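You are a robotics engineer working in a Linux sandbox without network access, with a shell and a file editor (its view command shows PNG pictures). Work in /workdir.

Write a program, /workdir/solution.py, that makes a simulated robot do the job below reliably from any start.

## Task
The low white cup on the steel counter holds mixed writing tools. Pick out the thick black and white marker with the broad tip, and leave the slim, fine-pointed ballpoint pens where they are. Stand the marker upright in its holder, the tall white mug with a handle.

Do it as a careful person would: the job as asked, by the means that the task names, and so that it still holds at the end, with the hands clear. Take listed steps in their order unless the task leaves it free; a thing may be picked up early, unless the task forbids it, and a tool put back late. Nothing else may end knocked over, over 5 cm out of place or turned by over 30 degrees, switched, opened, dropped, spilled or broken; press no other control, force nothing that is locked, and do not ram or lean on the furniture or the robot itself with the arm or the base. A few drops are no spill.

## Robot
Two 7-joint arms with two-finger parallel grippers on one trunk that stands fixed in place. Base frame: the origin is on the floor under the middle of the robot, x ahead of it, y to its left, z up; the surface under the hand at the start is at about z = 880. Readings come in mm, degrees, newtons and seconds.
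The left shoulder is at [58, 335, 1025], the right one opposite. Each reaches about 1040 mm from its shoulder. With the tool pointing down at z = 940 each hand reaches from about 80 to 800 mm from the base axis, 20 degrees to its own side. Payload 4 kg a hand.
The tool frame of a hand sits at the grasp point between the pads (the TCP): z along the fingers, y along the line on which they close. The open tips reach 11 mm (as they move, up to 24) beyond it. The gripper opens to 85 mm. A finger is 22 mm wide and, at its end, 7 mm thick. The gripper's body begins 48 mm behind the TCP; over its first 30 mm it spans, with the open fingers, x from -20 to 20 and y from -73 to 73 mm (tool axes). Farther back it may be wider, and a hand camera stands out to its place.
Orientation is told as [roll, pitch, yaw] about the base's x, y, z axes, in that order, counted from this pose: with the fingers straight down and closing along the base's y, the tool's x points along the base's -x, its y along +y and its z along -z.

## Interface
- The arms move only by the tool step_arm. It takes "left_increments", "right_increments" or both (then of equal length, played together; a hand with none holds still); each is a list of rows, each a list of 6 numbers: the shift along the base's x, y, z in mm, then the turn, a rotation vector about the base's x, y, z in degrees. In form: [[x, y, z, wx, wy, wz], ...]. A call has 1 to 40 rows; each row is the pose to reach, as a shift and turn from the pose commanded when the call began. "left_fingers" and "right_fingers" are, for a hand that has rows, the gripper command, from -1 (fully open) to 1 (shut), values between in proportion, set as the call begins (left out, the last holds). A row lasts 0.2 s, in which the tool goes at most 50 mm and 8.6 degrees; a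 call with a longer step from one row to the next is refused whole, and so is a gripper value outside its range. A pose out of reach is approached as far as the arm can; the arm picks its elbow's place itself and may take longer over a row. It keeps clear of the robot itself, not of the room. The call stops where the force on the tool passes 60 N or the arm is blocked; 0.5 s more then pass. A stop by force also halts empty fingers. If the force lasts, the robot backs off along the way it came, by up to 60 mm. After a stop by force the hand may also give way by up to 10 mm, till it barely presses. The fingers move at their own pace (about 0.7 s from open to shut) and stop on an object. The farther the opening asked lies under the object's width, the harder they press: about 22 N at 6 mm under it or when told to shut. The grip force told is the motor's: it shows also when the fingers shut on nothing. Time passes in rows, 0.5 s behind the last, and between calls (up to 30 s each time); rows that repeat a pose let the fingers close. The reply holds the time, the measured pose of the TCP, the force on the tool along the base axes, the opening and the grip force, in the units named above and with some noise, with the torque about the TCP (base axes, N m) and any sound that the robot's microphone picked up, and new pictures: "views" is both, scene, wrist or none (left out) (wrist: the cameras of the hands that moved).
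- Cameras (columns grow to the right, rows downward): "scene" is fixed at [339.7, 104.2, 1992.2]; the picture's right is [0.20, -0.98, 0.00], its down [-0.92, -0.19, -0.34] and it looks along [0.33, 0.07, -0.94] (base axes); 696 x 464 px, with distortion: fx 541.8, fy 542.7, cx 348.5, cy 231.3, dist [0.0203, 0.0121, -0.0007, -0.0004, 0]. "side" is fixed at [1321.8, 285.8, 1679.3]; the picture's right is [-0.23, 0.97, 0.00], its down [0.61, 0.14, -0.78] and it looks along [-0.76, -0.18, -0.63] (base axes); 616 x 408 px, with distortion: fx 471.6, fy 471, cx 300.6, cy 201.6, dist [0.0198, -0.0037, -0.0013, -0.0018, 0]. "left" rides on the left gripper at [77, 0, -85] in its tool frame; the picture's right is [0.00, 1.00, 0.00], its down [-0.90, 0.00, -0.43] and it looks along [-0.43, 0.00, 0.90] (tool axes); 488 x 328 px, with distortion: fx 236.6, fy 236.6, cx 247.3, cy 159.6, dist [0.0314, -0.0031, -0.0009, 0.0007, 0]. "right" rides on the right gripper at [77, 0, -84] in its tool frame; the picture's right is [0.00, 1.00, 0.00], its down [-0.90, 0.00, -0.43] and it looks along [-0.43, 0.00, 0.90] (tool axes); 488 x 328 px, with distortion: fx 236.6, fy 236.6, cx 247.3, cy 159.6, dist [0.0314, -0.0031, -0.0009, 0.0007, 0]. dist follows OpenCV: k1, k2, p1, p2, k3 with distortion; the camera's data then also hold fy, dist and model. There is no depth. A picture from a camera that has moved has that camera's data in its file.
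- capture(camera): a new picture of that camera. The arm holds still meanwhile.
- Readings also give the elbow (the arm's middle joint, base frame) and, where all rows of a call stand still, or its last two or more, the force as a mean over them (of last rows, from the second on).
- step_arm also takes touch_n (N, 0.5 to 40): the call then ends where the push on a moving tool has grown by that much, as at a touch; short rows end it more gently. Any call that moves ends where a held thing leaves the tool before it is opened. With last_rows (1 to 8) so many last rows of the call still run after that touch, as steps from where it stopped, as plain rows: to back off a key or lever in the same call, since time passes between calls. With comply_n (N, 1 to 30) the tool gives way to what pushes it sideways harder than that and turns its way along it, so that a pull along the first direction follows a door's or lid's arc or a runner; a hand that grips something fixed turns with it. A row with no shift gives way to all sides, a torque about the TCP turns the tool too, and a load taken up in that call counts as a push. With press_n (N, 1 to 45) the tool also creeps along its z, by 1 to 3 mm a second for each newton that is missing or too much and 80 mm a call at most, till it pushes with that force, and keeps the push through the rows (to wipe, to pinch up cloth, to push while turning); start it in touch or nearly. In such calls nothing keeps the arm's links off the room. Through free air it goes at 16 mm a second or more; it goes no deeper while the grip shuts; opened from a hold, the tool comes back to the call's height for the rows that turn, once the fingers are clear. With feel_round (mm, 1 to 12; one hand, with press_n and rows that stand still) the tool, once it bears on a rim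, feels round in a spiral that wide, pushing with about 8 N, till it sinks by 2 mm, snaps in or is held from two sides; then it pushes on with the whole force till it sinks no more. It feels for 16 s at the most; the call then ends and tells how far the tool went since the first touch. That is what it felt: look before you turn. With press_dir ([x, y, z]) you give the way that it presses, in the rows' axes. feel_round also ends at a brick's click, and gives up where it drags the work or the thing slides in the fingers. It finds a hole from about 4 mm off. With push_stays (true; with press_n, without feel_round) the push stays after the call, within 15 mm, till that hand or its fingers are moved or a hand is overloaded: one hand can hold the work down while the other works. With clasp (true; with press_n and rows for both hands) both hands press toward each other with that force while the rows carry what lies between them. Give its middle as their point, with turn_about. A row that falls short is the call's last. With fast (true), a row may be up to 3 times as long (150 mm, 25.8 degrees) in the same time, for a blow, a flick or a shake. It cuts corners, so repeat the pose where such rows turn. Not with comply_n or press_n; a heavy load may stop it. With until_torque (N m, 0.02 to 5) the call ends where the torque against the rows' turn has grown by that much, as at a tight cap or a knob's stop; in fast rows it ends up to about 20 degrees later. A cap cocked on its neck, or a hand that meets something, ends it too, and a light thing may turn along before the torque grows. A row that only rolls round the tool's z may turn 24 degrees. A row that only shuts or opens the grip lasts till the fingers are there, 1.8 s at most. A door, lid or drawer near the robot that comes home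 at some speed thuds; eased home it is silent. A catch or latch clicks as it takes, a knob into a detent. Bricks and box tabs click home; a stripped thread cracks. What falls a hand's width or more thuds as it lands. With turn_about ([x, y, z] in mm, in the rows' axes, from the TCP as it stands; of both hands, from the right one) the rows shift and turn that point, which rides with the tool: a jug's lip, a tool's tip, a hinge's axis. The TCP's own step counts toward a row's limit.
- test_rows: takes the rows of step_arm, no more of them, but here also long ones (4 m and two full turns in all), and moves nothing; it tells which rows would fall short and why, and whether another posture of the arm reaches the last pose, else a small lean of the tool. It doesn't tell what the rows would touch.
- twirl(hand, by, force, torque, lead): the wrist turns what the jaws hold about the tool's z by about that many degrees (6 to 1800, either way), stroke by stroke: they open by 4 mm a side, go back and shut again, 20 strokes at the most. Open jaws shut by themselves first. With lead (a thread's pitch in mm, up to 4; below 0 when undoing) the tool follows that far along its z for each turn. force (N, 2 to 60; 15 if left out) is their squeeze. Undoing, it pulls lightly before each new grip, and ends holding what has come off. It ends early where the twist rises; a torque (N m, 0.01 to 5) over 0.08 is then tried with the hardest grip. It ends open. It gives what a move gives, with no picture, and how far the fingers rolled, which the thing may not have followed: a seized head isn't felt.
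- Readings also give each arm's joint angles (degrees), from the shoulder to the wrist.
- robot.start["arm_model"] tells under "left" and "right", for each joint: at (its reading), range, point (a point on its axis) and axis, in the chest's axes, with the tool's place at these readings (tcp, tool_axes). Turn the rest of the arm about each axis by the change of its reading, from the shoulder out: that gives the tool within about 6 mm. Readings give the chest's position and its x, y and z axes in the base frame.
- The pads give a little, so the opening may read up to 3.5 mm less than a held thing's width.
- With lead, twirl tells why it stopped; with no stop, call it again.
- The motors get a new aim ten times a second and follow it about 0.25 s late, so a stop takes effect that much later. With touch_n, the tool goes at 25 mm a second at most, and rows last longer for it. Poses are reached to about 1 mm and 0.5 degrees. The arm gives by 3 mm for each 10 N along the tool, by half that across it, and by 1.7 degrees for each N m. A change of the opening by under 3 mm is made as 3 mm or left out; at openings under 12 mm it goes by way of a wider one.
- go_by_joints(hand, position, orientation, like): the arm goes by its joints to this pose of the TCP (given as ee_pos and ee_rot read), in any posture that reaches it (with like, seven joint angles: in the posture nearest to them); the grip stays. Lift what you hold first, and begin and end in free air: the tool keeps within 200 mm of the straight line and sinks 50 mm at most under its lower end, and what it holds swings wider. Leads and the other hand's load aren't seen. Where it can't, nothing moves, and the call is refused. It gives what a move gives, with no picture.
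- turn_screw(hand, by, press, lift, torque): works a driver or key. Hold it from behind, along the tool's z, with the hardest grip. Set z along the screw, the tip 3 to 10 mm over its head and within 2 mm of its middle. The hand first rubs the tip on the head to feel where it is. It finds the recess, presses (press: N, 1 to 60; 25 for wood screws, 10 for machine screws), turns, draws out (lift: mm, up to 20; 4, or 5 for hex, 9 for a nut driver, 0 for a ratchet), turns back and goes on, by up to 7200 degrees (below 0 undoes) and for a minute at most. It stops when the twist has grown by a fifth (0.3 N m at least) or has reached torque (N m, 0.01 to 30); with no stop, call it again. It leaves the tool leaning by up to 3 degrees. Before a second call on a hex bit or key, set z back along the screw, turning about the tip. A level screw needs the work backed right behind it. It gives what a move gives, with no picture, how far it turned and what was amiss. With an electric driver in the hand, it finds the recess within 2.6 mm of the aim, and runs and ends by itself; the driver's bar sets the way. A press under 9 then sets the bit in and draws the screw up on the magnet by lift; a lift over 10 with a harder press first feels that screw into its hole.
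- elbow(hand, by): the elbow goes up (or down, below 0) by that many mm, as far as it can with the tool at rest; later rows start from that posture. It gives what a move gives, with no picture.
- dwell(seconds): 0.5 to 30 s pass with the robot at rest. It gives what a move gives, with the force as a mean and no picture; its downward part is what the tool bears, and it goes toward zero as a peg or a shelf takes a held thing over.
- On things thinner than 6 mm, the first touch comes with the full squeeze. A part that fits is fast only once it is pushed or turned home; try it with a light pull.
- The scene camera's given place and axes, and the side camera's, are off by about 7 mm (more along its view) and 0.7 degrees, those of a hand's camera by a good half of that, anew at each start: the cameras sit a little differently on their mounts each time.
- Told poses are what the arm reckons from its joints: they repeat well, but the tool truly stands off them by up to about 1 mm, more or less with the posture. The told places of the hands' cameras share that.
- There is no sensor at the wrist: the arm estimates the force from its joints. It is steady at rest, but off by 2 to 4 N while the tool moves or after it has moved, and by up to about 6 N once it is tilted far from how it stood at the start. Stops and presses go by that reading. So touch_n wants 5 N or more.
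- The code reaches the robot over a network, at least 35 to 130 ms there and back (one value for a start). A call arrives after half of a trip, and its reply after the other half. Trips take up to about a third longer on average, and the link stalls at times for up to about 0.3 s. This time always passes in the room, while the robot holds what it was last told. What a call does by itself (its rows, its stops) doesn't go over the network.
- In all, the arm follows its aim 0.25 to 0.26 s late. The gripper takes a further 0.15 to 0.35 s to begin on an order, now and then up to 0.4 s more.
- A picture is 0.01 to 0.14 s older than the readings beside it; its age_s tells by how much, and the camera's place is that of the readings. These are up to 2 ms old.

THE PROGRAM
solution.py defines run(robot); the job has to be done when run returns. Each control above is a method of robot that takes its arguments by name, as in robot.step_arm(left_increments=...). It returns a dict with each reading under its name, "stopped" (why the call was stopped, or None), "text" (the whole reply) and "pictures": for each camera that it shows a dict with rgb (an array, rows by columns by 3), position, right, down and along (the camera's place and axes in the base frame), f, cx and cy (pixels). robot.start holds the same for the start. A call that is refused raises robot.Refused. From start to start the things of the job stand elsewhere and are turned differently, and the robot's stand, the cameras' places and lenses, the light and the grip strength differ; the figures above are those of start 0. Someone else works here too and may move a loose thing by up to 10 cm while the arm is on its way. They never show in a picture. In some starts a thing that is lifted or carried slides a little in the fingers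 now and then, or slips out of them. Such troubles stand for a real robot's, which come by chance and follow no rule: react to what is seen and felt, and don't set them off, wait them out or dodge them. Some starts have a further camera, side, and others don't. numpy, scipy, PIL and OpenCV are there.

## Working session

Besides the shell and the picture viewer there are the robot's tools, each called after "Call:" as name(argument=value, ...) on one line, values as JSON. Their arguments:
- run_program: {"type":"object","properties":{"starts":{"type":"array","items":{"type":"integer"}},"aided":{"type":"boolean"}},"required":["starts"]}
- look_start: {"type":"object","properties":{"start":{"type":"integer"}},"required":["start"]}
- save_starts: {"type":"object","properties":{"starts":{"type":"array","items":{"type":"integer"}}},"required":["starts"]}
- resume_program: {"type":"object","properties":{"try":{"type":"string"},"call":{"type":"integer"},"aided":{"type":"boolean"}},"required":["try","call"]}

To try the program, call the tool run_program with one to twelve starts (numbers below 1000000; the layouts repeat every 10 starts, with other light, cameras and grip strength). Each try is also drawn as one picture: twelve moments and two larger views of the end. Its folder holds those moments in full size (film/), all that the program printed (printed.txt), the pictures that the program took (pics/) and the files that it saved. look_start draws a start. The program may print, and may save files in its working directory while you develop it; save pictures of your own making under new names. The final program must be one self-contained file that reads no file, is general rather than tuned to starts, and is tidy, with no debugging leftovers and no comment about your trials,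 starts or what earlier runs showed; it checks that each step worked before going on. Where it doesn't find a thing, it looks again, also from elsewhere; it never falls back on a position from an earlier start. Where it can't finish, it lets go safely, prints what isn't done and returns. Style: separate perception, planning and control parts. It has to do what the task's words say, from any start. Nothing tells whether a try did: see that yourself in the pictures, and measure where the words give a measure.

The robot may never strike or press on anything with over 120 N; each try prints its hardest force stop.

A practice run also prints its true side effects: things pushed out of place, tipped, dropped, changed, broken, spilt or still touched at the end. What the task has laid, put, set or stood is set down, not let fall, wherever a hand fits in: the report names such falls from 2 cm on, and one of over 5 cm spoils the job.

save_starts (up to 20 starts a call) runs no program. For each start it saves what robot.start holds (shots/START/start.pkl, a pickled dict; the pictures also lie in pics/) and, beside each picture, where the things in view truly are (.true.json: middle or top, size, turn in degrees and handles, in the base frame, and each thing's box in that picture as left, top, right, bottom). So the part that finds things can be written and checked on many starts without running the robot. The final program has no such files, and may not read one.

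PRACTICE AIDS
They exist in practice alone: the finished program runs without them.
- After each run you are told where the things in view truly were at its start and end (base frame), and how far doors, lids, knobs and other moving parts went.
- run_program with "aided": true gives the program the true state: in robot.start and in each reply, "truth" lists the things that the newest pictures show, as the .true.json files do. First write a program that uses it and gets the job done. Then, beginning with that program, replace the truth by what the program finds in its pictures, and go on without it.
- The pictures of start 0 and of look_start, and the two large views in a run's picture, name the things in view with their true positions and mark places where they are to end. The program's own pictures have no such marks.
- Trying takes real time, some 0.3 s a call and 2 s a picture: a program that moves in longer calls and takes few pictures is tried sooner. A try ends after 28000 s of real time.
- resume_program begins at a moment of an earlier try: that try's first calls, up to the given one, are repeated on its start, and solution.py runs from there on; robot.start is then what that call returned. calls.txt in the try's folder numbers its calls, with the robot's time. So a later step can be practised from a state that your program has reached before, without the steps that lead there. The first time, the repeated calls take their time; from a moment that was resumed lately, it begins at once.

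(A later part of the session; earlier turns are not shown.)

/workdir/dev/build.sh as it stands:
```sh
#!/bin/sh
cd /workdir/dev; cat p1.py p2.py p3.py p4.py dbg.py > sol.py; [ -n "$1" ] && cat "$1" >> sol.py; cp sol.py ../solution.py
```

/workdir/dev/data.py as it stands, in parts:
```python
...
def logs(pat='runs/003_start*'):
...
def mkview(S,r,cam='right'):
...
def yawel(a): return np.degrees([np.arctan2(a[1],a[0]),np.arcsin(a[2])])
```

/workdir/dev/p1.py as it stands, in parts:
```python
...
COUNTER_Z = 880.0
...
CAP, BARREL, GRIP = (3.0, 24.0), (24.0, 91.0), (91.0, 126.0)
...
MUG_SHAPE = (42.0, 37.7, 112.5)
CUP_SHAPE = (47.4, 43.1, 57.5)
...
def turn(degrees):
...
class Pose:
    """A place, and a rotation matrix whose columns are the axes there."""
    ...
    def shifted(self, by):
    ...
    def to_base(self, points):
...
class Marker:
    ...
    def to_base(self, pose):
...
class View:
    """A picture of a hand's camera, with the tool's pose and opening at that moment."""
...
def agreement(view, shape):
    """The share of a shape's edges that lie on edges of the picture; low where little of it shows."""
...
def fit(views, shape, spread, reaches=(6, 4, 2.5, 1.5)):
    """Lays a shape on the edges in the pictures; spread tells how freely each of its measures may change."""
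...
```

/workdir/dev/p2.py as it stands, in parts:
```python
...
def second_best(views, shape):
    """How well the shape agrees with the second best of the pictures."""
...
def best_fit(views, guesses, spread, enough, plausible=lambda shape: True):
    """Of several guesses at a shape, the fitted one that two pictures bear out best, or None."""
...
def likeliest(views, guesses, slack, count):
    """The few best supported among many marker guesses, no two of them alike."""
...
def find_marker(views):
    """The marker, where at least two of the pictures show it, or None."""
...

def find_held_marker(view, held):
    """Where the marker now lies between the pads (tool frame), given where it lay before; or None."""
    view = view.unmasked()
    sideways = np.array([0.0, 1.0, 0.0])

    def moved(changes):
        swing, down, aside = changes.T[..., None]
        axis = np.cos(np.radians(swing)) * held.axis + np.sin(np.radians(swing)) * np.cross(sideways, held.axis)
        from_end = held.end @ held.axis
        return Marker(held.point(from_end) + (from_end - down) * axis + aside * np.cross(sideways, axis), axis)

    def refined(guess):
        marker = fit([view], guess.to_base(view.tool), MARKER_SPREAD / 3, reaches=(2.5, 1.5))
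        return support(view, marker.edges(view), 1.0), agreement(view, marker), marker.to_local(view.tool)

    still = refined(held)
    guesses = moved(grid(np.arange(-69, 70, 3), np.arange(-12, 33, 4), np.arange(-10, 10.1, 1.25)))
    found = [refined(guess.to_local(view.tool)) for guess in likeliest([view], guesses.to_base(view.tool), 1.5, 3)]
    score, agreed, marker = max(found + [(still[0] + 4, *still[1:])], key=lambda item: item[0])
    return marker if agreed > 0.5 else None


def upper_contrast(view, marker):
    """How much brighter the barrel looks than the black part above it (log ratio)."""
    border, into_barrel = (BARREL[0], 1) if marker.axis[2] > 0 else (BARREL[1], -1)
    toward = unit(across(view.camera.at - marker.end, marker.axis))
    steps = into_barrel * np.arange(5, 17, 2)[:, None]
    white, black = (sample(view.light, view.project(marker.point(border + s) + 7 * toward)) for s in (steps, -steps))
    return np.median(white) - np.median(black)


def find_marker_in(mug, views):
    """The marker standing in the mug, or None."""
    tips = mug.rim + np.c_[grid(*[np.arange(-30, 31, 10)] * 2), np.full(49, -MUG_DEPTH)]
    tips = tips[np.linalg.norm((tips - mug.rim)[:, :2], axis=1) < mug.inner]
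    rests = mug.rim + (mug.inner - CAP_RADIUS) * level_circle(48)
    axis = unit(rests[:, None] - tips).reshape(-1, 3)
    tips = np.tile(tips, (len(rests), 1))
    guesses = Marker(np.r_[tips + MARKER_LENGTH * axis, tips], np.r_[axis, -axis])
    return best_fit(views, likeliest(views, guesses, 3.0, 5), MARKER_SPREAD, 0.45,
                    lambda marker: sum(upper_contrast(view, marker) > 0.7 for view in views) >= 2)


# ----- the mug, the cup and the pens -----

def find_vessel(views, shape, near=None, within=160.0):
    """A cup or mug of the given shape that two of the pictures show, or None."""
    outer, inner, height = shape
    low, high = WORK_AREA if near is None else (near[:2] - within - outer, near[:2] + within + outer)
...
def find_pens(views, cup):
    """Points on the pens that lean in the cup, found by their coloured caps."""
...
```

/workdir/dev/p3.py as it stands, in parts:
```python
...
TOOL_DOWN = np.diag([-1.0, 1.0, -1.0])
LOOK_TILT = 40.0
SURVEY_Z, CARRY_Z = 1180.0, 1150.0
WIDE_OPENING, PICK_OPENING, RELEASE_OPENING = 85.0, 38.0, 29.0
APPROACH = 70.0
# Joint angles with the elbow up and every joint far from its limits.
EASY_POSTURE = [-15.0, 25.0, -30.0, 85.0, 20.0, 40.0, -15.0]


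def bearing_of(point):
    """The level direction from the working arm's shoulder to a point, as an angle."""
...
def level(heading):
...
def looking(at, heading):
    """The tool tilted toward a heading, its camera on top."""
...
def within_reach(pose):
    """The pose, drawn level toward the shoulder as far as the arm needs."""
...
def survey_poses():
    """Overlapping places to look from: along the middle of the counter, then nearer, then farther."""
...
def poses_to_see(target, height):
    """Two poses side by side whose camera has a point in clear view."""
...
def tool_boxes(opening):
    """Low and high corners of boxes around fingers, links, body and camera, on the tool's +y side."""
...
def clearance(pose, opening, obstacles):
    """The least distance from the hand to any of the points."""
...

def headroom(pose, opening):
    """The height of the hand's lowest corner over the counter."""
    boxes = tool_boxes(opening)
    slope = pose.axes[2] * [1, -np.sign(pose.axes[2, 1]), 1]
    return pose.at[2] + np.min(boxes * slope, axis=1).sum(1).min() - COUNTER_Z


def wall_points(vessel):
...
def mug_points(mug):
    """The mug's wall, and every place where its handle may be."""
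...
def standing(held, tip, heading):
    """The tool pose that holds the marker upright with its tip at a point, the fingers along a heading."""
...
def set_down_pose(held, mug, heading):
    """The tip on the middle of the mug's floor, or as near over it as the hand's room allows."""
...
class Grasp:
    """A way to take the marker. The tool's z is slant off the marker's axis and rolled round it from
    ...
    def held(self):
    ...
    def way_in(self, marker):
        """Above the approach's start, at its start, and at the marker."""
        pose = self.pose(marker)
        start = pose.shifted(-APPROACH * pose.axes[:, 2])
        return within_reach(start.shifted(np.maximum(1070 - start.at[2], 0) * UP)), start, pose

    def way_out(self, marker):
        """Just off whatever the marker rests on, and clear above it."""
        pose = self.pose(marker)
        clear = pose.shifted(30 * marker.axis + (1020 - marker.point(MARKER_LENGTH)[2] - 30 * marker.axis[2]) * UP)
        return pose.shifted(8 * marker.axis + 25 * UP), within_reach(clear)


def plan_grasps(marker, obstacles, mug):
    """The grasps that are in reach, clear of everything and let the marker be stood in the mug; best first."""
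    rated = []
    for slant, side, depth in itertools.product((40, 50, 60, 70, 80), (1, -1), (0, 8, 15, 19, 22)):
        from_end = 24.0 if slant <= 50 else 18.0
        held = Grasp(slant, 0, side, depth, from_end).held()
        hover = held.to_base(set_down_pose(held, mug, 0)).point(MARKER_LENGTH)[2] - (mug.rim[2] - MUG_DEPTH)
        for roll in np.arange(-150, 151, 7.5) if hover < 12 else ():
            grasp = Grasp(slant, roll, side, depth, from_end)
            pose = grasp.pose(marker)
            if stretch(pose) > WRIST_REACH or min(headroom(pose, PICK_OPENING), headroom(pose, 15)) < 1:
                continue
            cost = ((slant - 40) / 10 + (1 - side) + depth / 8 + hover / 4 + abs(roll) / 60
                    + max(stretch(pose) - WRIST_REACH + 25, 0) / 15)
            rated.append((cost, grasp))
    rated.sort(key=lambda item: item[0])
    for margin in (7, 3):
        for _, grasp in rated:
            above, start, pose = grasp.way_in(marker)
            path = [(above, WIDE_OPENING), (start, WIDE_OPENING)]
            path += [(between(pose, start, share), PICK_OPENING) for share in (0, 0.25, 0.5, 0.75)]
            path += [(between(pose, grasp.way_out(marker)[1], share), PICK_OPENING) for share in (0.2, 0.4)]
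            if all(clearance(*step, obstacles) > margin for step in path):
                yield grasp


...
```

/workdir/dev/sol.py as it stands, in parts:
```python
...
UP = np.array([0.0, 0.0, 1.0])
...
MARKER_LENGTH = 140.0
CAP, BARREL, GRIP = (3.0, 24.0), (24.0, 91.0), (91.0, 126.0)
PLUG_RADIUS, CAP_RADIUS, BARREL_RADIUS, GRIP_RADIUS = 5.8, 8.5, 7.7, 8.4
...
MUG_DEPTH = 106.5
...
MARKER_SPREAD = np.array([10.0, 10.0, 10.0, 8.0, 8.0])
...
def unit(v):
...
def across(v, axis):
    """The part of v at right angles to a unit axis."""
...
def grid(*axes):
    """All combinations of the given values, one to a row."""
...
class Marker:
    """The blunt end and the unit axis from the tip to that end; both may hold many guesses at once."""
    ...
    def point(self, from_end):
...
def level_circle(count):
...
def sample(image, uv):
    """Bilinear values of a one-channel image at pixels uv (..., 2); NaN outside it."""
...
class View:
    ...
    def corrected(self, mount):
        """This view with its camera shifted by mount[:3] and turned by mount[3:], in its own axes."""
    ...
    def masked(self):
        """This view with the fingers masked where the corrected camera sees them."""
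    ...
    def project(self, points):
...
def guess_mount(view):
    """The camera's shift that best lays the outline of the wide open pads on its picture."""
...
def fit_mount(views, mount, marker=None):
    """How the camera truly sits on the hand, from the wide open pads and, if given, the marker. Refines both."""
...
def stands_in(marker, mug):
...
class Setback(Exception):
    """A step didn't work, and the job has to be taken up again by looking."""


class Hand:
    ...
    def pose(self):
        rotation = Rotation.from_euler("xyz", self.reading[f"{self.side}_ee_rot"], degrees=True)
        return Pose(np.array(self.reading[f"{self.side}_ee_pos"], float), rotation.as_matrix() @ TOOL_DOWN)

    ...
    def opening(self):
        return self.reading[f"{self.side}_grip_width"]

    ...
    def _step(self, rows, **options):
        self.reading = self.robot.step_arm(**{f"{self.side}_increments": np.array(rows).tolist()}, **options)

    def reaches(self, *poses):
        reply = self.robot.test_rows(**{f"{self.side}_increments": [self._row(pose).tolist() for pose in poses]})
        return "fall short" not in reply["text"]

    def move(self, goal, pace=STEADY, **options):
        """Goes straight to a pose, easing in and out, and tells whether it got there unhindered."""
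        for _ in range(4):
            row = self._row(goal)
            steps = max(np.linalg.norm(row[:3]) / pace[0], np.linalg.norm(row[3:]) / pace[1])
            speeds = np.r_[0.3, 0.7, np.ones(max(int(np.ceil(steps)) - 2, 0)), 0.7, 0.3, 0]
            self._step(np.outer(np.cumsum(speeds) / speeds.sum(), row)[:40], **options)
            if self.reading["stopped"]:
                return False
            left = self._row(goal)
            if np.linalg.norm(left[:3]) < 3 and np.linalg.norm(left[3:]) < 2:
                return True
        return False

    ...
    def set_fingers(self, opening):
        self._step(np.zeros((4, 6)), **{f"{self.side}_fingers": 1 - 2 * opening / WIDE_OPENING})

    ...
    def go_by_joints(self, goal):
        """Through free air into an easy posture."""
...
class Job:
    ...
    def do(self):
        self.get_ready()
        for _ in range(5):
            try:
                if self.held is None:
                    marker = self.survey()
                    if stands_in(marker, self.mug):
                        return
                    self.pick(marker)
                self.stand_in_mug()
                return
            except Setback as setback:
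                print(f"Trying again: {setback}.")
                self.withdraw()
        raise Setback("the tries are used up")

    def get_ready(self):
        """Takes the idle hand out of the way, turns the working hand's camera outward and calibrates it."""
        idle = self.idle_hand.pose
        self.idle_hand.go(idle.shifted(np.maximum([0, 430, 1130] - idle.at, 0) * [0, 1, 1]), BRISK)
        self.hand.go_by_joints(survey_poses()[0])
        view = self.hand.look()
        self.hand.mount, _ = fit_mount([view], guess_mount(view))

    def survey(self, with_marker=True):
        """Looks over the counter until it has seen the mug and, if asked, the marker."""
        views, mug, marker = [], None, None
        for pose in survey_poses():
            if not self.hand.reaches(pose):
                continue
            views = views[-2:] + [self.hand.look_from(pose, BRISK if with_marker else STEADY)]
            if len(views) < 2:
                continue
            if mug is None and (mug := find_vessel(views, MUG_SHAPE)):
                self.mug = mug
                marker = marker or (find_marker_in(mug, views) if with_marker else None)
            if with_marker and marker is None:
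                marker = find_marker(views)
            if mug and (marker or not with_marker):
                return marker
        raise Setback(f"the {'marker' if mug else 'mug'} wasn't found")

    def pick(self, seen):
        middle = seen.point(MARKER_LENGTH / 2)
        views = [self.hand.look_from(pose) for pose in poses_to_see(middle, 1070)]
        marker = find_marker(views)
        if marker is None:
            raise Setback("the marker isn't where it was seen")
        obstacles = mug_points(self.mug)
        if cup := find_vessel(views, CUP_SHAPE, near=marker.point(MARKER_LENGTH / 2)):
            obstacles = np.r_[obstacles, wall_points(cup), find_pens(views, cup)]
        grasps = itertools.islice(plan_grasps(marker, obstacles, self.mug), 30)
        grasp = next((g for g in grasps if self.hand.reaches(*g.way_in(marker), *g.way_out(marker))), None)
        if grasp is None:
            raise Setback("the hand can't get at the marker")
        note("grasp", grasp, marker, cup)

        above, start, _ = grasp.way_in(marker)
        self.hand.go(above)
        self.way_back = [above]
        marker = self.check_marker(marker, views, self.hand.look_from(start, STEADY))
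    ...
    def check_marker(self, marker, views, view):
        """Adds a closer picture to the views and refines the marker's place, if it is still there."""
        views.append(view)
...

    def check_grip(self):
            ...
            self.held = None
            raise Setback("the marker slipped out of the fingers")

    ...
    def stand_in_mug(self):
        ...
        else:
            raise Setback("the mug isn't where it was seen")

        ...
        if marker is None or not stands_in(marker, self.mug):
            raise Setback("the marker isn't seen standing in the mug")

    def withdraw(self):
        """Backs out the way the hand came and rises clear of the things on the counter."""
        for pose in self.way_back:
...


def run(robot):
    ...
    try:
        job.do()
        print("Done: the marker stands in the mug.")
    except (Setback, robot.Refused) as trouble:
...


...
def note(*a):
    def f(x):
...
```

View /workdir/dev/o.png

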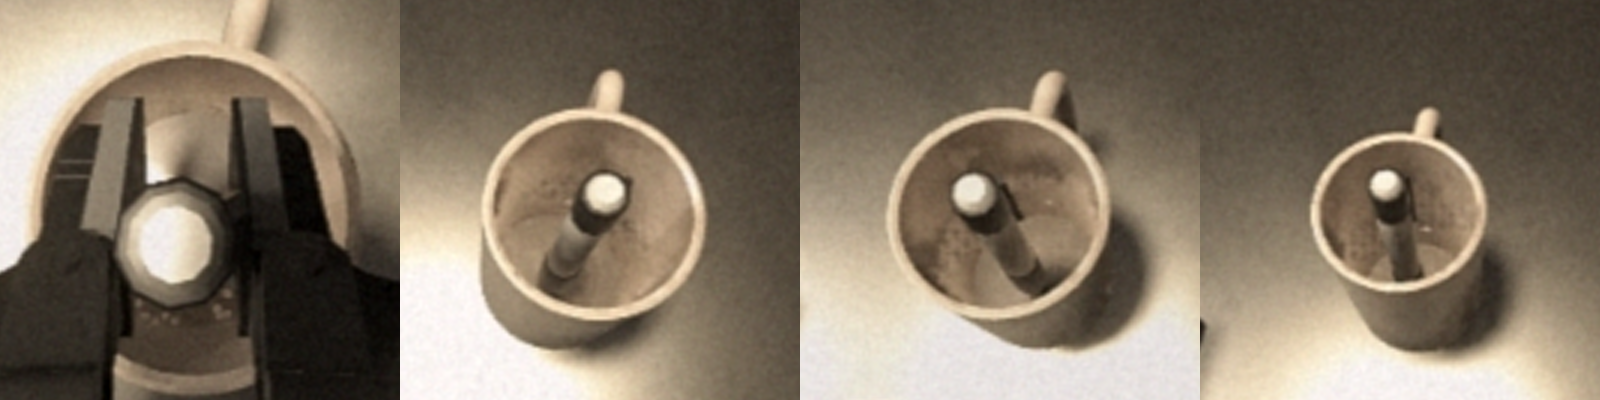

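```bash
cd /workdir/dev && grep -h -o "down \[.*\] \[.*\] s" ../runs/008_*/notes.txt; cat > t2.py <<'E'
from data import *
import sol as S
rows=[]
for d,L in logs('runs/008_start*').items():
    ims=[]
    for r in L[:36]:
        if 'right' in r.get('pictures',{}) and 11<r['right_grip_width']<25:
            ims.append(r['pictures']['right']['rgb'][130:328,187:307,::-1])
    rows.append(np.hstack(ims[:5]))
    print(d,[r['right_grip_width'] for r in L[20:35]])
cv2.imwrite('o.png',np.vstack([np.hstack(rows[i:i+2]) for i in range(0,10,2)]))
E
python t2.py
```

```text
down [ 644.94 -358.96 1003.14] [ 644.9 -358.8 1003. ] s
down [ 698.24 -205.23 1003.07] [ 697.4 -205.6 1002.8] s
down [ 702.3  -211.75 1002.71] [ 703.2 -211.7 1001.9] s
down [ 743.41 -258.92 1002.34] [ 743.2 -258.8 1001.3] s
down [ 671.79 -248.07 1002.03] [ 672.3 -248.3 1002.5] s
down [ 713.63 -268.28 1002.33] [ 713.6 -268.1 1001.3] s
down [ 729.33  -96.95 1002.28] [ 729.2  -96.8 1002.3] s
down [ 743.93 -360.77 1001.94] [ 743.1 -360.9 1002.4] s
down [ 658.27 -243.14 1002.2 ] [ 658.1 -243.1 1001.2] s
down [ 780.22 -329.24 1001.52] [ 780.4 -328.5 1001. ] s
/workdir/runs/008_start200 [38.4, 38.4, 27.2, 17.9, 17.9, 17.9, 17.9, 17.9, 17.6, 17.6, 17.6, 17.6, 17.6, 17.6, 17.6]
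/workdir/runs/008_start201 [38.4, 38.4, 27.2, 18.3, 18.3, 18.3, 18.3, 18.3, 18.3, 18.3, 18.3, 18.3, 18.3, 18.3, 18.3]
/workdir/runs/008_start202 [38.0, 38.0, 26.8, 18.5, 18.5, 18.5, 18.5, 18.5, 18.5, 18.5, 18.5, 18.5, 18.5, 18.5, 18.5]
/workdir/runs/008_start203 [26.9, 18.5, 18.5, 18.5, 18.5, 18.5, 18.0, 18.0, 18.0, 18.0, 18.0, 18.0, 18.0, 18.0, 29.3]
/workdir/runs/008_start204 [38.3, 38.3, 27.5, 18.1, 18.1, 18.1, 18.1, 18.1, 18.1, 18.1, 18.1, 18.1, 18.1, 18.1, 18.1]
/workdir/runs/008_start205 [38.3, 38.3, 27.1, 18.8, 18.8, 18.8, 18.8, 18.8, 18.2, 18.5, 18.5, 18.5, 18.5, 18.5, 18.5]
/workdir/runs/008_start206 [38.4, 38.4, 27.6, 18.8, 18.8, 18.8, 18.8, 18.8, 18.4, 18.4, 18.4, 18.4, 18.4, 18.4, 18.4]
/workdir/runs/008_start207 [38.0, 38.0, 26.9, 18.4, 18.4, 18.4, 18.4, 18.4, 18.4, 18.4, 18.4, 18.4, 18.4, 18.4, 18.4]
/workdir/runs/008_start208 [38.4, 38.4, 27.1, 18.4, 18.4, 18.4, 18.4, 18.4, 18.4, 18.4, 18.4, 18.4, 18.4, 18.4, 18.4]
/workdir/runs/008_start209 [38.5, 38.5, 27.2, 18.8, 18.8, 18.8, 18.8, 18.8, 18.8, 18.8, 18.8, 18.8, 18.8, 18.8, 18.8]
```

View /workdir/dev/o.png

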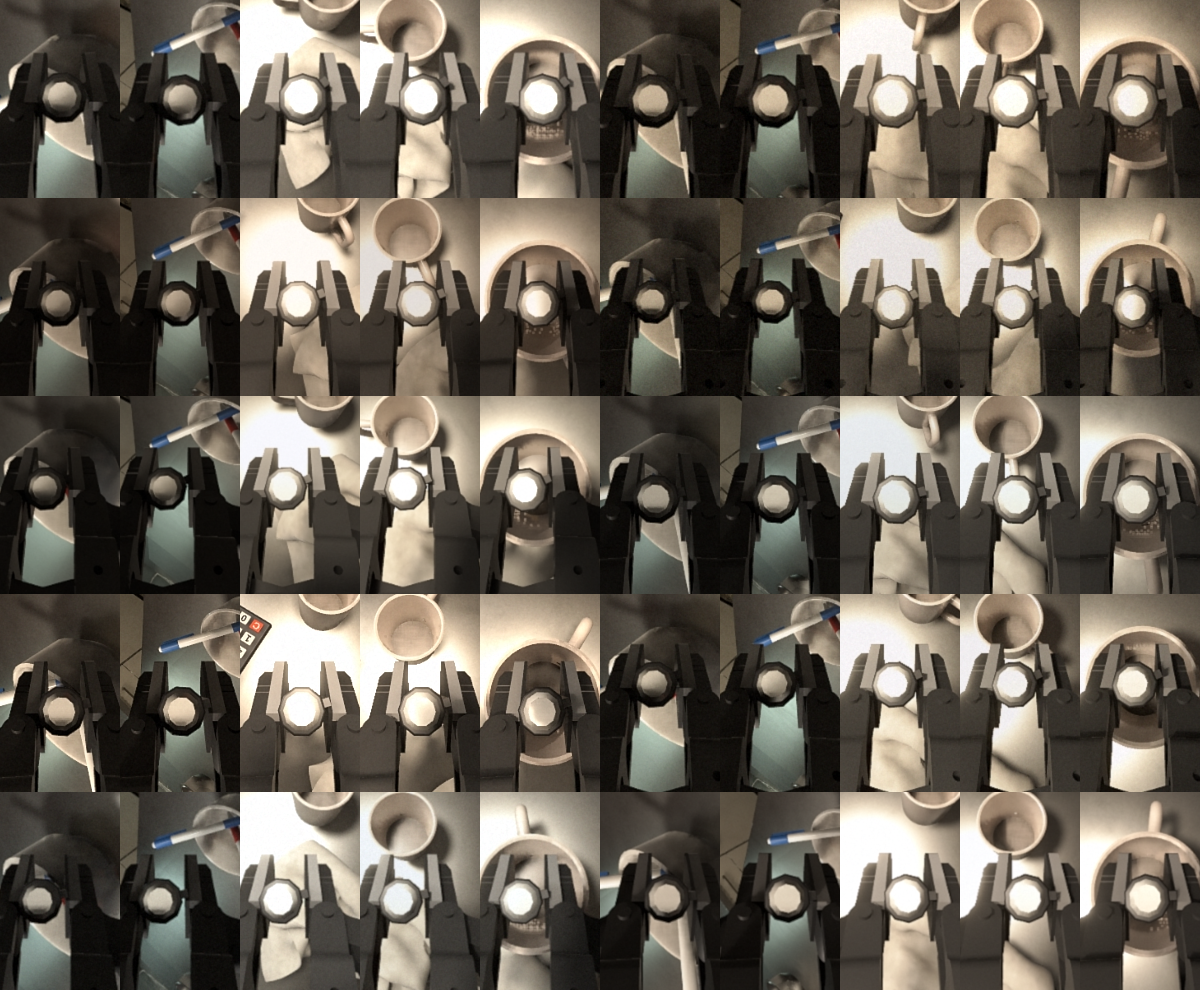

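```bash
cd /workdir/dev && python - <<'E'
s=open('p2.py').read()
a=s.index('def upper_contrast'); b=s.index('# ----- the mug, the cup')
s=s[:a]+'''def upper_contrast(view, marker):
    """How much brighter the white parts at the marker's upper end look than the black one there (log ratio)."""
    border, into_barrel = (BARREL[0], 1) if marker.axis[2] > 0 else (BARREL[1], -1)
    toward = unit(across(view.camera.at - marker.end, marker.axis))
    steps = into_barrel * np.arange(5, 17, 2)[:, None]
    white, black = (sample(view.light, view.project(marker.point(border + s) + 7 * toward)) for s in (steps, -steps))
    plug = sample(view.light, view.project(marker.end + 3 * level_circle(6))) if into_barrel > 0 else white
    return max(np.median(white), np.median(plug)) - np.median(black)


def find_marker_in(mug, views):
    """The marker standing in the mug, free or leaning on the rim, or None."""
    def disc(step):
        spots = grid(*[np.arange(-30, 31, step)] * 2, [0])
        return spots[np.linalg.norm(spots, axis=1) < mug.inner - 4]

    tips = mug.rim + disc(10) - MUG_DEPTH * UP
    at_rim = mug.rim + np.r_[disc(5), (mug.inner - CAP_RADIUS) * level_circle(48)]
    axis = unit(at_rim[:, None] - tips).reshape(-1, 3)
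    tips = np.tile(tips, (len(at_rim), 1))
    guesses = Marker(np.r_[tips + MARKER_LENGTH * axis, tips], np.r_[axis, -axis])
    return best_fit(views, likeliest(views, guesses, 3.0, 5), MARKER_SPREAD, 0.45,
                    lambda marker: sum(upper_contrast(view, marker) > 0.7 for view in views) >= 2)


'''+s[b:]
open('p2.py','w').write(s)
E
./build.sh; cat > t3.py <<'E'
from data import *
import sol as S, time
from multiprocessing import Pool
def one(d):
    L=pickle.load(open(d+'/log.pkl','rb'))
    P=[(i,r) for i,r in enumerate(L) if 'right' in r.get('pictures',{}) and i>0]
    v0=mkview(S,P[0][1]); m,_=S.fit_mount([v0],S.guess_mount(v0))
    V={i:mkview(S,r).corrected(m).masked() for i,r in P}
    ends=[i for i,r in enumerate(L) if r.get('tag')=='end']
    if not ends: return d+' no end'
    e=ends[0]; ids=sorted(V)
    out=[d[-12:]]
    sets=[('end',[i for i in ids if i<=e][-2:]),('empty',ids[:2]),('empty',ids[:3])]
    if len(ids)>20: sets+=[('later',[i for i in ids if i>e][k:k+2]) for k in (0,1)]
    mug=None
    for name,ii in sets:
        vs=[V[i] for i in ii]; mug=S.find_vessel(vs,S.MUG_SHAPE) or mug
        t=time.time(); k=S.find_marker_in(mug,vs); t=time.time()-t
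        if k is None: out+=[name,None]
        else: out+=[name,(k.point(70)-mug.rim).round().tolist(),round(float(yawel(k.axis)[1])),'agr %.2f'%S.second_best(vs,k),'c',np.round([S.upper_contrast(v,k) for v in vs],1),S.stands_in(k,mug)]
    return ' '.join(map(str,out))+' %.1fs'%t
if __name__=='__main__':
    for o in Pool(4).map(one,sorted(glob.glob('/workdir/runs/00[5678]_start*'))): print(o)
E
nproc; time python t3.py
```

```text
2multiprocessing.pool.RemoteTraceback: 
"""
Traceback (most recent call last):
  File "/workdir/dev/t3.py", line 17, in one
    vs=[V[i] for i in ii]; mug=S.find_vessel(vs,S.MUG_SHAPE) or mug
                               ~~~~~~~~~~~~~^^^^^^^^^^^^^^^^
  File "/workdir/dev/sol.py", line 552, in find_vessel
    scores = fftconvolve(radial, ring * np.exp(-2j * np.angle(offsets)), "same").real
             ~~~~~~~~~~~^^^^^^^^^^^^^^^^^^^^^^^^^^^^^^^^^^^^^^^^^^^^^^^^^^^^^^^^
ValueError: in1 and in2 should have the same dimensionality
"""

The above exception was the direct cause of the following exception:

Traceback (most recent call last):
  File "/workdir/dev/t3.py", line 23, in <module>
    for o in Pool(4).map(one,sorted(glob.glob('/workdir/runs/00[5678]_start*'))): print(o)
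             ~~~~~~~~~~~^^^^^^^^^^^^^^^^^^^^^^^^^^^^^^^^^^^^^^^^^^^^^^^^^^^^^^^^
ValueError: in1 and in2 should have the same dimensionality

real	1m11.302s
user	2m5.851s
sys	0m11.122s
```

```bash
cd /workdir/dev && sed -i 's/if len(ids)>20:/if len([i for i in ids if i>e])>3:/; s/Pool(4)/Pool(2)/' t3.py; time OMP_NUM_THREADS=1 python t3.py
```

```text
s/005_start4 end [16.0, 3.0, -35.0] 75 agr 0.71 c [1.4 1.6] True empty None empty None 1.6s
/workdir/runs/006_start100 no end
/workdir/runs/006_start101 no end
006_start102 end [17.0, 4.0, -37.0] 74 agr 0.74 c [1.4 1.5] True empty None empty None 1.5s
006_start103 end [17.0, -2.0, -36.0] 74 agr 0.77 c [1.5 1.6] True empty None empty None 1.5s
006_start104 end [16.0, 4.0, -35.0] 75 agr 0.71 c [1.5 1.6] True empty None empty None 1.4s
006_start105 end [17.0, -3.0, -37.0] 74 agr 0.73 c [1.5 1.6] True empty None empty [-18.0, 6.0, -44.0] -70 agr 0.47 c [-0.4  0.9  0.9] True 3.1s
006_start106 end [17.0, 4.0, -37.0] 74 agr 0.78 c [1.6 1.6] True empty None empty None 1.8s
006_start107 end [16.0, -0.0, -34.0] 74 agr 0.68 c [1.4 1.4] True empty None empty None 1.7s
006_start108 end [18.0, 2.0, -38.0] 75 agr 0.80 c [1.6 1.6] True empty None empty None 2.6s
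006_start109 end [15.0, 0.0, -37.0] 72 agr 0.70 c [1.5 1.5] True empty None empty None 1.5s
007_start100 end [18.0, -3.0, -39.0] 74 agr 0.77 c [1.6 1.7] True empty None empty None 3.3s
008_start200 end [17.0, 4.0, -40.0] 72 agr 0.76 c [1.6 1.7] True empty None empty None 2.9s
008_start201 end [17.0, 4.0, -37.0] 74 agr 0.76 c [1.5 1.6] True empty None empty None 3.8s
008_start202 end [18.0, 4.0, -38.0] 74 agr 0.73 c [1.6 1.6] True empty None empty None 1.7s
008_start203 end [-4.0, 2.0, -37.0] 90 agr 0.71 c [1.5 1.6] True empty None empty None later [-6.0, 2.0, -40.0] 88 agr 0.65 c [1.7 1.8] True later [-6.0, 2.0, -38.0] 88 agr 0.55 c [1.8 1.8] True 2.2s
008_start204 end [17.0, 4.0, -38.0] 74 agr 0.78 c [1.6 1.6] True empty None empty None 1.6s
008_start205 end [17.0, 4.0, -37.0] 74 agr 0.75 c [1.5 1.6] True empty None empty None 3.5s
008_start206 end [17.0, 2.0, -39.0] 73 agr 0.85 c [1.5 1.5] True empty None empty None 1.6s
008_start207 end [16.0, 2.0, -38.0] 72 agr 0.56 c [1.4 1.5] True empty None empty None 1.6s
008_start208 end [18.0, -2.0, -38.0] 73 agr 0.81 c [1.5 1.6] True empty [-32.0, -2.0, -0.0] -84 agr 0.49 c [0.7 0.8] False empty None 3.3s
008_start209 end [17.0, -4.0, -38.0] 75 agr 0.76 c [1.5 1.6] True empty None empty None 1.7s
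real	1m13.670s
user	2m14.015s
sys	0m10.069s
```

```bash
cd /workdir/dev && python - <<'E'
s=open('p2.py').read()
s=s.replace("upper_contrast(view, marker) > 0.7","upper_contrast(view, marker) > 1.05")
open('p2.py','w').write(s)

s=open('p3.py').read()
s=s.replace("SURVEY_Z, CARRY_Z = 1180.0, 1150.0","SURVEY_Z, TURNING_Z = 1180.0, 1120.0")
s=s.replace('''def headroom(pose, opening):
    """The height of the hand's lowest corner over the counter."""
    boxes = tool_boxes(opening)
    slope = pose.axes[2] * [1, -np.sign(pose.axes[2, 1]), 1]
    return pose.at[2] + np.min(boxes * slope, axis=1).sum(1).min() - COUNTER_Z
''','''def lowest(pose, opening):
    """The height of the hand's lowest corner."""
    slope = pose.axes[2] * [1, -np.sign(pose.axes[2, 1]), 1]
    return pose.at[2] + np.min(tool_boxes(opening) * slope, axis=1).sum(1).min()


def raised(pose, height):
    return within_reach(pose.shifted(max(height - pose.at[2], 0) * UP))
''')
s=s.replace("return within_reach(start.shifted(np.maximum(1070 - start.at[2], 0) * UP)), start, pose","return raised(start, 1070), start, pose")
s=s.replace('''        """Just off whatever the marker rests on, and clear above it."""
        pose = self.pose(marker)
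        clear = pose.shifted(30 * marker.axis + (1020 - marker.point(MARKER_LENGTH)[2] - 30 * marker.axis[2]) * UP)
        return pose.shifted(8 * marker.axis + 25 * UP), within_reach(clear)
''','''        """Just off whatever the marker rests on, clear above it, and high enough to turn it."""
        pose = self.pose(marker)
        clear = pose.shifted(30 * marker.axis + (1020 - marker.point(MARKER_LENGTH)[2] - 30 * marker.axis[2]) * UP)
        return pose.shifted(8 * marker.axis + 25 * UP), within_reach(clear), raised(clear, TURNING_Z)
''')
s=s.replace('''def plan_grasps(marker, obstacles, mug):
    """The grasps that are in reach, clear of everything and let the marker be stood in the mug; best first."""
    rated = []
''','''def poses_to_aim(held, mug):
    """Two poses that hold the marker upright just short of the mug, with the mug in view past the fingers."""
    heading = bearing_of(mug.rim)
    tips = [mug.rim + TIP_HEIGHT * UP - back * level(heading) + aside * level(heading + 90)
            for back, aside in ((135, 35), (80, -15))]
    return [within_reach(standing(held, tip, heading)) for tip in tips]


def ground_under(marker, cup):
    """How low the fingers may go. Outside the cup, the marker may lie on something that isn't known."""
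    if cup and np.linalg.norm((marker.point(MARKER_LENGTH / 2) - cup.rim)[:2]) < cup.outer:
        return COUNTER_Z
    return max(COUNTER_Z, marker.point(CAP[1])[2] - CAP_RADIUS - 1.5)


def plan_grasps(marker, obstacles, ground, mug):
    """The grasps that are in reach, clear of everything and let the marker be stood in the mug; best first."""
    rated = []
''')
s=s.replace("min(headroom(pose, PICK_OPENING), headroom(pose, 15)) < 1:","min(lowest(pose, PICK_OPENING), lowest(pose, 15)) < ground + 1:")
s=s.replace("APPROACH = 70.0\n","APPROACH = 70.0\n# How high the marker's tip is carried over the mug's rim.\nTIP_HEIGHT = 42.0\n")
open('p3.py','w').write(s)
E
cat > p4.py <<'E'


# ================================= Control =================================

# Most mm and degrees to a row.
BRISK, STEADY, SLOW, CREEP = (40.0, 8.0), (22.0, 5.0), (5.0, 2.0), (3.0, 2.0)
TRIES = 5


class Setback(Exception):
    """A step didn't work, and the job has to be taken up again by looking."""


class Hand:
    def __init__(self, robot, side):
        self.robot, self.side, self.reading = robot, side, robot.start
        self.mount = np.zeros(6)

    @property
    def pose(self):
        rotation = Rotation.from_euler("xyz", self.reading[f"{self.side}_ee_rot"], degrees=True)
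        return Pose(np.array(self.reading[f"{self.side}_ee_pos"], float), rotation.as_matrix() @ TOOL_DOWN)

    @property
    def opening(self):
        return self.reading[f"{self.side}_grip_width"]

    def holds_marker(self):
        return 11 < self.opening < 25

    def _row(self, goal):
        pose = self.pose
        return np.r_[goal.at - pose.at, Rotation.from_matrix(goal.axes @ pose.axes.T).as_rotvec(degrees=True)]

    def _step(self, rows, **options):
        self.reading = self.robot.step_arm(**{f"{self.side}_increments": np.array(rows).tolist()}, **options)

    def reaches(self, *poses):
        try:
            reply = self.robot.test_rows(**{f"{self.side}_increments": [self._row(pose).tolist() for pose in poses]})
        except self.robot.Refused:
            return False
        return "fall short" not in reply["text"]

    def move(self, goal, pace=STEADY, **options):
        """Goes straight to a pose, easing in and out, and tells whether it got there unhindered."""
        for _ in range(4):
            row = self._row(goal)
            steps = max(np.linalg.norm(row[:3]) / pace[0], np.linalg.norm(row[3:]) / pace[1])
            speeds = np.r_[0.3, 0.7, np.ones(max(int(np.ceil(steps)) - 2, 0)), 0.7, 0.3, 0]
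            self._step(np.outer(np.cumsum(speeds) / speeds.sum(), row)[:40], **options)
            if self.reading["stopped"]:
                return False
            left = self._row(goal)
            if np.linalg.norm(left[:3]) < 3 and np.linalg.norm(left[3:]) < 2:
                return True
        return False

    def go(self, goal, pace=STEADY, **options):
        if not self.move(goal, pace, **options):
            raise Setback(f"the {self.side} hand didn't get to its place ({self.reading['stopped'] or 'out of reach'})")

    def unwind(self, goal):
        """Through free air into an easy posture: by the joints or, where that is refused, by rows."""
        orientation = Rotation.from_matrix(goal.axes @ TOOL_DOWN).as_euler("xyz", degrees=True)
        try:
            self.reading = self.robot.go_by_joints(hand=self.side, position=goal.at.tolist(),
                                                   orientation=orientation.tolist(), like=EASY_POSTURE)
        except self.robot.Refused:
            ways = [(Pose(goal.at, turn(angle * UP) @ self.pose.axes), goal) for angle in (90, -90)]
            for pose in next((way for way in ways if self.reaches(*way)), [goal]):
                self.go(pose)

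    def set_fingers(self, opening):
        self._step(np.zeros((4, 6)), **{f"{self.side}_fingers": 1 - 2 * opening / WIDE_OPENING})

    def look(self):
        self._step(np.zeros((1, 6)), views="wrist")
        return View(self.reading["pictures"][self.side], self.pose, self.opening).corrected(self.mount).masked()

    def look_from(self, pose, pace=BRISK):
        self.go(pose, pace)
        return self.look()


class Job:
    def __init__(self, robot):
        self.hand, self.idle_hand = Hand(robot, "right"), Hand(robot, "left")
        self.troubles = (Setback, robot.Refused)
        self.mug = None
        self.held = None        # the marker in the tool frame, while it is in the fingers
        self.taken = None       # the grasp and the marker's place at the last pick
        self.way_back = []      # poses that lead out from between the things

    def do(self):
        self.get_ready()
        for _ in range(TRIES):
            try:
                if self.held is None:
                    if self.taken and self.sees_marker_in_mug(1085):
                        return
                    marker = self.survey()
                    if stands_in(marker, self.mug):
                        return
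                    self.pick(marker)
                self.stand_in_mug()
                if self.sees_marker_in_mug(1125):
                    return
                raise Setback("the marker isn't seen standing in the mug")
            except self.troubles as trouble:
                print(f"Setback: {trouble}.")
                self.withdraw()
        raise Setback("the tries are used up")

    # ----- looking -----

    def get_ready(self):
        """Takes the idle hand out of the way, turns the working hand's camera outward and calibrates it."""
        idle = self.idle_hand.pose
        self.idle_hand.move(idle.shifted(np.maximum([0, 430, 1130] - idle.at, 0) * [0, 1, 1]), BRISK)
        self.hand.unwind(survey_poses()[0])
        if self.hand.opening < 82:
            self.hand.set_fingers(WIDE_OPENING)
        view = self.hand.look()
        self.hand.mount, _ = fit_mount([view], guess_mount(view))

    def survey(self, with_marker=True):
        """Looks over the counter until it has seen the mug and, if asked, the marker."""
        views, mug, marker = [], None, None
        for pose in survey_poses():
            if not self.hand.reaches(pose):
                continue
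            views = views[-2:] + [self.hand.look_from(pose, BRISK if with_marker else STEADY)]
            if len(views) < 2:
                continue
            mug = mug or find_vessel(views, MUG_SHAPE)
            self.mug = mug or self.mug
            if with_marker:
                marker = marker or find_marker(views)
            if mug and (marker or not with_marker):
                return marker
        raise Setback(f"the {'marker' if mug else 'mug'} wasn't found")

    def sees_marker_in_mug(self, height):
        views = [self.hand.look_from(pose) for pose in poses_to_see(self.mug.rim, height)]
        mug = find_vessel(views, MUG_SHAPE, near=self.mug.rim)
        self.mug = mug or self.mug
        marker = mug and find_marker_in(mug, views)
        note("end", marker, marker and second_best(views, marker))
        return bool(marker) and stands_in(marker, mug)

    def check_marker(self, marker, views, view):
        """Adds a closer picture to the views and refines the marker's place, if it is still there."""
        views.append(view)
        mount, marker = fit_mount(views, self.hand.mount, fit(views, marker, MARKER_SPREAD))
        note("refined", marker, mount, [agreement(v.corrected(mount), marker) for v in views])
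        if min(agreement(v.corrected(mount), marker) for v in views) < 0.45:
            raise Setback("the marker isn't where it was seen")
        self.hand.mount = mount
        views[:] = [v.corrected(mount) for v in views]
        return marker

    def check_grip(self, views=()):
        """Makes sure that the marker is still held, and follows it where it has slid in the fingers."""
        if not self.hand.holds_marker():
            raise Setback("the marker slipped out of the fingers")
        if views:
            self.held = find_held_marker(views, self.held)
            note("held", self.held.end, self.held.axis)

    # ----- picking -----

    def choose_grasp(self, marker, views):
        obstacles = mug_points(self.mug)
        if cup := find_vessel(views, CUP_SHAPE, near=marker.point(MARKER_LENGTH / 2)):
            obstacles = np.r_[obstacles, wall_points(cup), find_pens(views, cup)]
        for grasp in itertools.islice(plan_grasps(marker, obstacles, ground_under(marker, cup), self.mug), 40):
            if self.hand.reaches(*grasp.way_in(marker), *grasp.way_out(marker)):
                note("grasp", grasp, marker, cup)
                return grasp
        raise Setback("the hand can't get at the marker")

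    def pick(self, seen):
        views = [self.hand.look_from(pose) for pose in poses_to_see(seen.point(MARKER_LENGTH / 2), 1070)]
        marker = find_marker(views)
        if marker is None:
            raise Setback("the marker isn't where it was seen")
        grasp = self.choose_grasp(marker, views)

        above, start, _ = grasp.way_in(marker)
        self.hand.go(above)
        self.way_back = [above]
        marker = self.check_marker(marker, views, self.hand.look_from(start, STEADY))
        self.way_back = [start, above]
        self.hand.set_fingers(PICK_OPENING)
        self.hand.go(grasp.way_in(marker)[1], SLOW)
        self.hand.go(grasp.pose(marker), SLOW, touch_n=8)
        marker = self.check_marker(marker, views, self.hand.look())
        self.hand.go(grasp.pose(marker).shifted(1.0 * UP), SLOW)
        self.hand.set_fingers(27)
        self.hand.set_fingers(0)
        if not self.hand.holds_marker():
            self.hand.set_fingers(PICK_OPENING)
            raise Setback("the fingers didn't shut on the marker")

        self.held, self.taken, self.way_back = grasp.held(), (grasp, marker), []
        for pose, pace in zip(grasp.way_out(marker), (SLOW, STEADY, STEADY)):
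            self.hand.go(pose, pace)
            self.check_grip()

    # ----- standing it in the mug -----

    def aim_at_mug(self):
        """Carries the marker upright to the mug, and finds both anew from there."""
        for _ in range(3):
            expected = self.mug.rim
            poses = poses_to_aim(self.held, self.mug)
            if not self.hand.reaches(*poses):
                self.hand.unwind(raised(poses[0], SURVEY_Z))
            views = [self.hand.look_from(pose, STEADY) for pose in poses]
            self.check_grip(views)
            mug = find_vessel(views, MUG_SHAPE, near=expected)
            note("mug", mug)
            if mug is None:
                self.survey(with_marker=False)
                continue
            self.mug = mug
            if np.linalg.norm(mug.rim - expected) < 30:
                return
        raise Setback("the mug isn't where it was seen")

    def tip_over_floor(self):
        return self.held.to_base(self.hand.pose).point(MARKER_LENGTH)[2] - (self.mug.rim[2] - MUG_DEPTH)

    def stand_in_mug(self):
        self.aim_at_mug()
        heading = bearing_of(self.mug.rim)
        self.hand.go(standing(self.held, self.mug.rim + TIP_HEIGHT * UP, heading))
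        self.way_back = [self.hand.pose]
        self.hand.go(set_down_pose(self.held, self.mug, heading).shifted(50 * UP), SLOW, touch_n=6)
        self.check_grip()
        view = self.hand.look()
        mug = fit([view], self.mug, np.array([5.0, 5.0, 0.0]), reaches=(4, 2.5, 1.5))
        note("in", mug, agreement(view, mug), self.hand.reading["stopped"])
        if agreement(view, mug) < 0.35:
            raise Setback("the mug isn't seen round the marker")
        self.mug = mug

        self.hand.move(set_down_pose(self.held, mug, heading).shifted(-7 * UP), CREEP, touch_n=5)
        note("down", self.tip_over_floor(), self.hand.reading["stopped"])
        self.check_grip()
        if self.tip_over_floor() > 18:
            raise Setback("the marker didn't get down to the mug's floor")
        self.hand.set_fingers(RELEASE_OPENING)
        self.held, pose = None, self.hand.pose
        self.hand.go(pose.shifted(50 * UP - 20 * level(heading)), SLOW)
        self.way_back = []
        self.hand.go(pose.shifted(120 * UP - 80 * level(heading)), right_fingers=-1)

    # ----- backing out -----

    def withdraw(self):
        """Backs out the way the hand came and rises clear of the things on the counter."""
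        for pose in self.way_back:
            self.hand.move(pose)
        self.way_back = []
        self.hand.move(raised(self.hand.pose, TURNING_Z))
        if self.held is None or not self.hand.holds_marker():
            self.held = None
            self.hand.set_fingers(WIDE_OPENING)
            if not self.hand.reaches(survey_poses()[0]):
                self.hand.unwind(survey_poses()[0])

    def put_back(self):
        """Lays the marker, if it is still held, where it was taken from."""
        if self.held is None:
            return
        grasp, marker = self.taken
        above, start, pose = grasp.way_in(marker)
        loose, *on_the_way = grasp.way_out(marker)
        for waypoint in reversed(on_the_way):
            self.hand.go(waypoint)
        if self.hand.move(loose, SLOW, touch_n=5):
            self.hand.move(pose.shifted(1.0 * UP), CREEP, touch_n=5)
        self.hand.set_fingers(PICK_OPENING)
        self.held, self.way_back = None, [start, above]
        self.withdraw()


def run(robot):
    job = Job(robot)
    try:
        job.do()
        print("Done: the marker stands in the mug.")
    except job.troubles as trouble:
        print(f"Not done: the marker isn't seen standing in the mug ({trouble}).")
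        try:
            job.put_back()
        except job.troubles as trouble:
            print(f"Nor could the marker be put back ({trouble}).")
E
python - <<'E'
s=open('/workdir/dev/p2.py').read()
a=s.index('def find_held_marker'); b=s.index('def upper_contrast')
s=s[:a]+'''def find_held_marker(views, held):
    return held


'''+s[b:]
open('/workdir/dev/p2.py','w').write(s)
E
cat > f_swing.py <<'E'

# ---- fault injection (development only): the marker sits in the fingers otherwise than the program believes ----
_CASES = {0:(20,24,0), 1:(28,24,0), 2:(52,24,0), 3:(62,24,0), 4:(75,20,0), 5:(40,12,0), 6:(40,24,9), 7:(55,14,8)}
def _case(robot):
    import os
    p = "/workdir/dev/counter.txt"
    import fcntl
    with open(p, "a+") as f:
        fcntl.flock(f, fcntl.LOCK_EX); f.seek(0); n = len(f.read()); f.write("x")
    return n
_run2 = run
def run(robot):
    n = _case(robot); slant, from_end, depth = _CASES[n % len(_CASES)]
    print("FAULT", slant, from_end, depth)
    global plan_grasps
    real = plan_grasps
    def planned(marker, obstacles, ground, mug):
        g = next(real(marker, obstacles, ground, mug))
        for d in (0, 7.5, -7.5, 15, -15, 22, -22, 30, -30, 45, -45):
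            h = Grasp(slant, g.roll + d, 1, depth, from_end)
            if clearance(h.pose(marker), PICK_OPENING, obstacles) > 3: yield h
    plan_grasps = planned
    pick = Job.pick
    def picked(self, seen):
        pick(self, seen); note("true_held", self.held.end, self.held.axis); self._true = self.held
        self.held = Grasp(40, 0, 1, 0, 24).held()
    Job.pick = picked
    if globals().get("_ONLY_LOOK", True):
        aim = Job.aim_at_mug
        def aimed(self):
            aim(self); self.held = self._true
        Job.aim_at_mug = aimed
    _run2(robot)
E
rm -f counter.txt; ./build.sh f_swing.py; python -c "import sol"
```

```text
(no output)
```

Call:
run_program(starts=[300], aided=true)

```text
start 300: the program ran to its end; ended at 91 s after 43 calls; force stops 0; side effects: none; picture: runs/009_start300/film.png
truly, at the start (base frame, mm): board marker middle [797.0, 84.0, 938.0], turned -103.0 degrees; mug top [646.0, -359.0, 886.0], turned 88.0 degrees; tissue box middle [395.0, 655.0, 924.0], turned -87.0 degrees; dish cloth middle [489.0, -350.0, 898.0], its own corners [[386.0, -305.0, 881.0], [458.0, -349.0, 881.0], [529.0, -341.0, 881.0], [501.0, -260.0, 881.0]], 27% lying open; tissue box middle [385.0, 518.0, 924.0], turned -86.0 degrees; order book cover middle [555.0, 515.0, 889.0], turned to -0.0 degrees (shut 0.0, open 170.0); order book middle [555.0, 515.0, 884.0], turned -85.0 degrees; calculator seven key middle [596.0, -93.0, 899.0], slid to -0.0 (shut 0.0, open 2.0); calculator four key middle [619.0, -98.0, 899.0], slid to -0.0 (shut 0.0, open 2.0); calculator eight key middle [601.0, -69.0, 899.0], slid to -0.0 (shut 0.0, open 2.0); mug middle [647.0, -340.0, 936.0], turned 88.0 degrees; ballpoint pen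 middle [515.0, 404.0, 885.0], turned 2.0 degrees; calculator five key middle [624.0, -74.0, 899.0], slid to -0.0 (shut 0.0, open 2.0); calculator one key middle [642.0, -102.0, 899.0], slid to -0.0 (shut 0.0, open 2.0); calculator nine key middle [606.0, -46.0, 899.0], slid to -0.0 (shut 0.0, open 2.0); calculator middle [615.0, -60.0, 890.0], turned 78.0 degrees
truly, at the end (base frame, mm): board marker middle [663.0, -356.0, 953.0], turned 7.0 degrees; mug top [646.0, -359.0, 886.0], turned 88.0 degrees; mug middle [647.0, -340.0, 936.0], turned 88.0 degrees; dish cloth middle [489.0, -350.0, 898.0], its own corners [[386.0, -305.0, 881.0], [458.0, -349.0, 881.0], [529.0, -341.0, 881.0], [501.0, -260.0, 881.0]], 27% lying open; tissue box middle [395.0, 655.0, 924.0], turned -87.0 degrees; tissue box middle [385.0, 518.0, 924.0], turned -86.0 degrees; order book cover middle [555.0, 515.0, 889.0], turned to -0.0 degrees (shut 0.0, open 170.0); order book middle [555.0, 515.0, 884.0], turned -85.0 degrees; dish cloth middle [403.0, -528.0, 897.0], its own corners [[413.0, -426.0, 891.0], [434.0, -544.0, 881.0], [363.0, -639.0, 881.0], [343.0, -427.0, 881.0]], 34% lying open; ballpoint pen middle [515.0, 404.0, 885.0], turned 2.0 degrees; payment notice middle [320.0, 795.0, 929.0], turned -88.0 degrees; steel basin middle [700.0, 720.0, 910.0], turned -90.0 degrees; rice cooker lever middle [637.0, 890.0, 990.0], slid to -0.0 (shut 0.0, open 18.0); calculator four key middle [619.0, -98.0, 899.0], slid to -0.0 (shut 0.0, open 2.0); calculator seven key middle [596.0, -93.0, 899.0], slid to -0.0 (shut 0.0, open 2.0); calculator one key middle [642.0, -102.0, 899.0], slid to -0.0 (shut 0.0, open 2.0)
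truly, parts that move: order book cover turns from 0 (shut) to 170 (open) degrees: -0 at the start, -0 to -0 on the way, -0 at the end; calculator seven key slides from 0 (shut) to 2 (open) mm: -0 at the start, -0 to -0 on the way, -0 at the end; calculator four key slides from 0 (shut) to 2 (open) mm: -0 at the start, -0 to -0 on the way, -0 at the end; calculator eight key slides from 0 (shut) to 2 (open) mm: -0 at the start, -0 to -0 on the way, -0 at the end; calculator five key slides from 0 (shut) to 2 (open) mm: -0 at the start, -0 to -0 on the way, -0 at the end; calculator one key slides from 0 (shut) to 2 (open) mm: -0 at the start, -0 to -0 on the way, -0 at the end; calculator nine key slides from 0 (shut) to 2 (open) mm: -0 at the start, -0 to -0 on the way, -0 at the end; calculator clear key slides from 0 (shut) to 2 (open) mm: -0 at the start, -0 to -0 on the way, -0 at the end
FAULT 20 24 0
Done: the marker stands in the mug.
```

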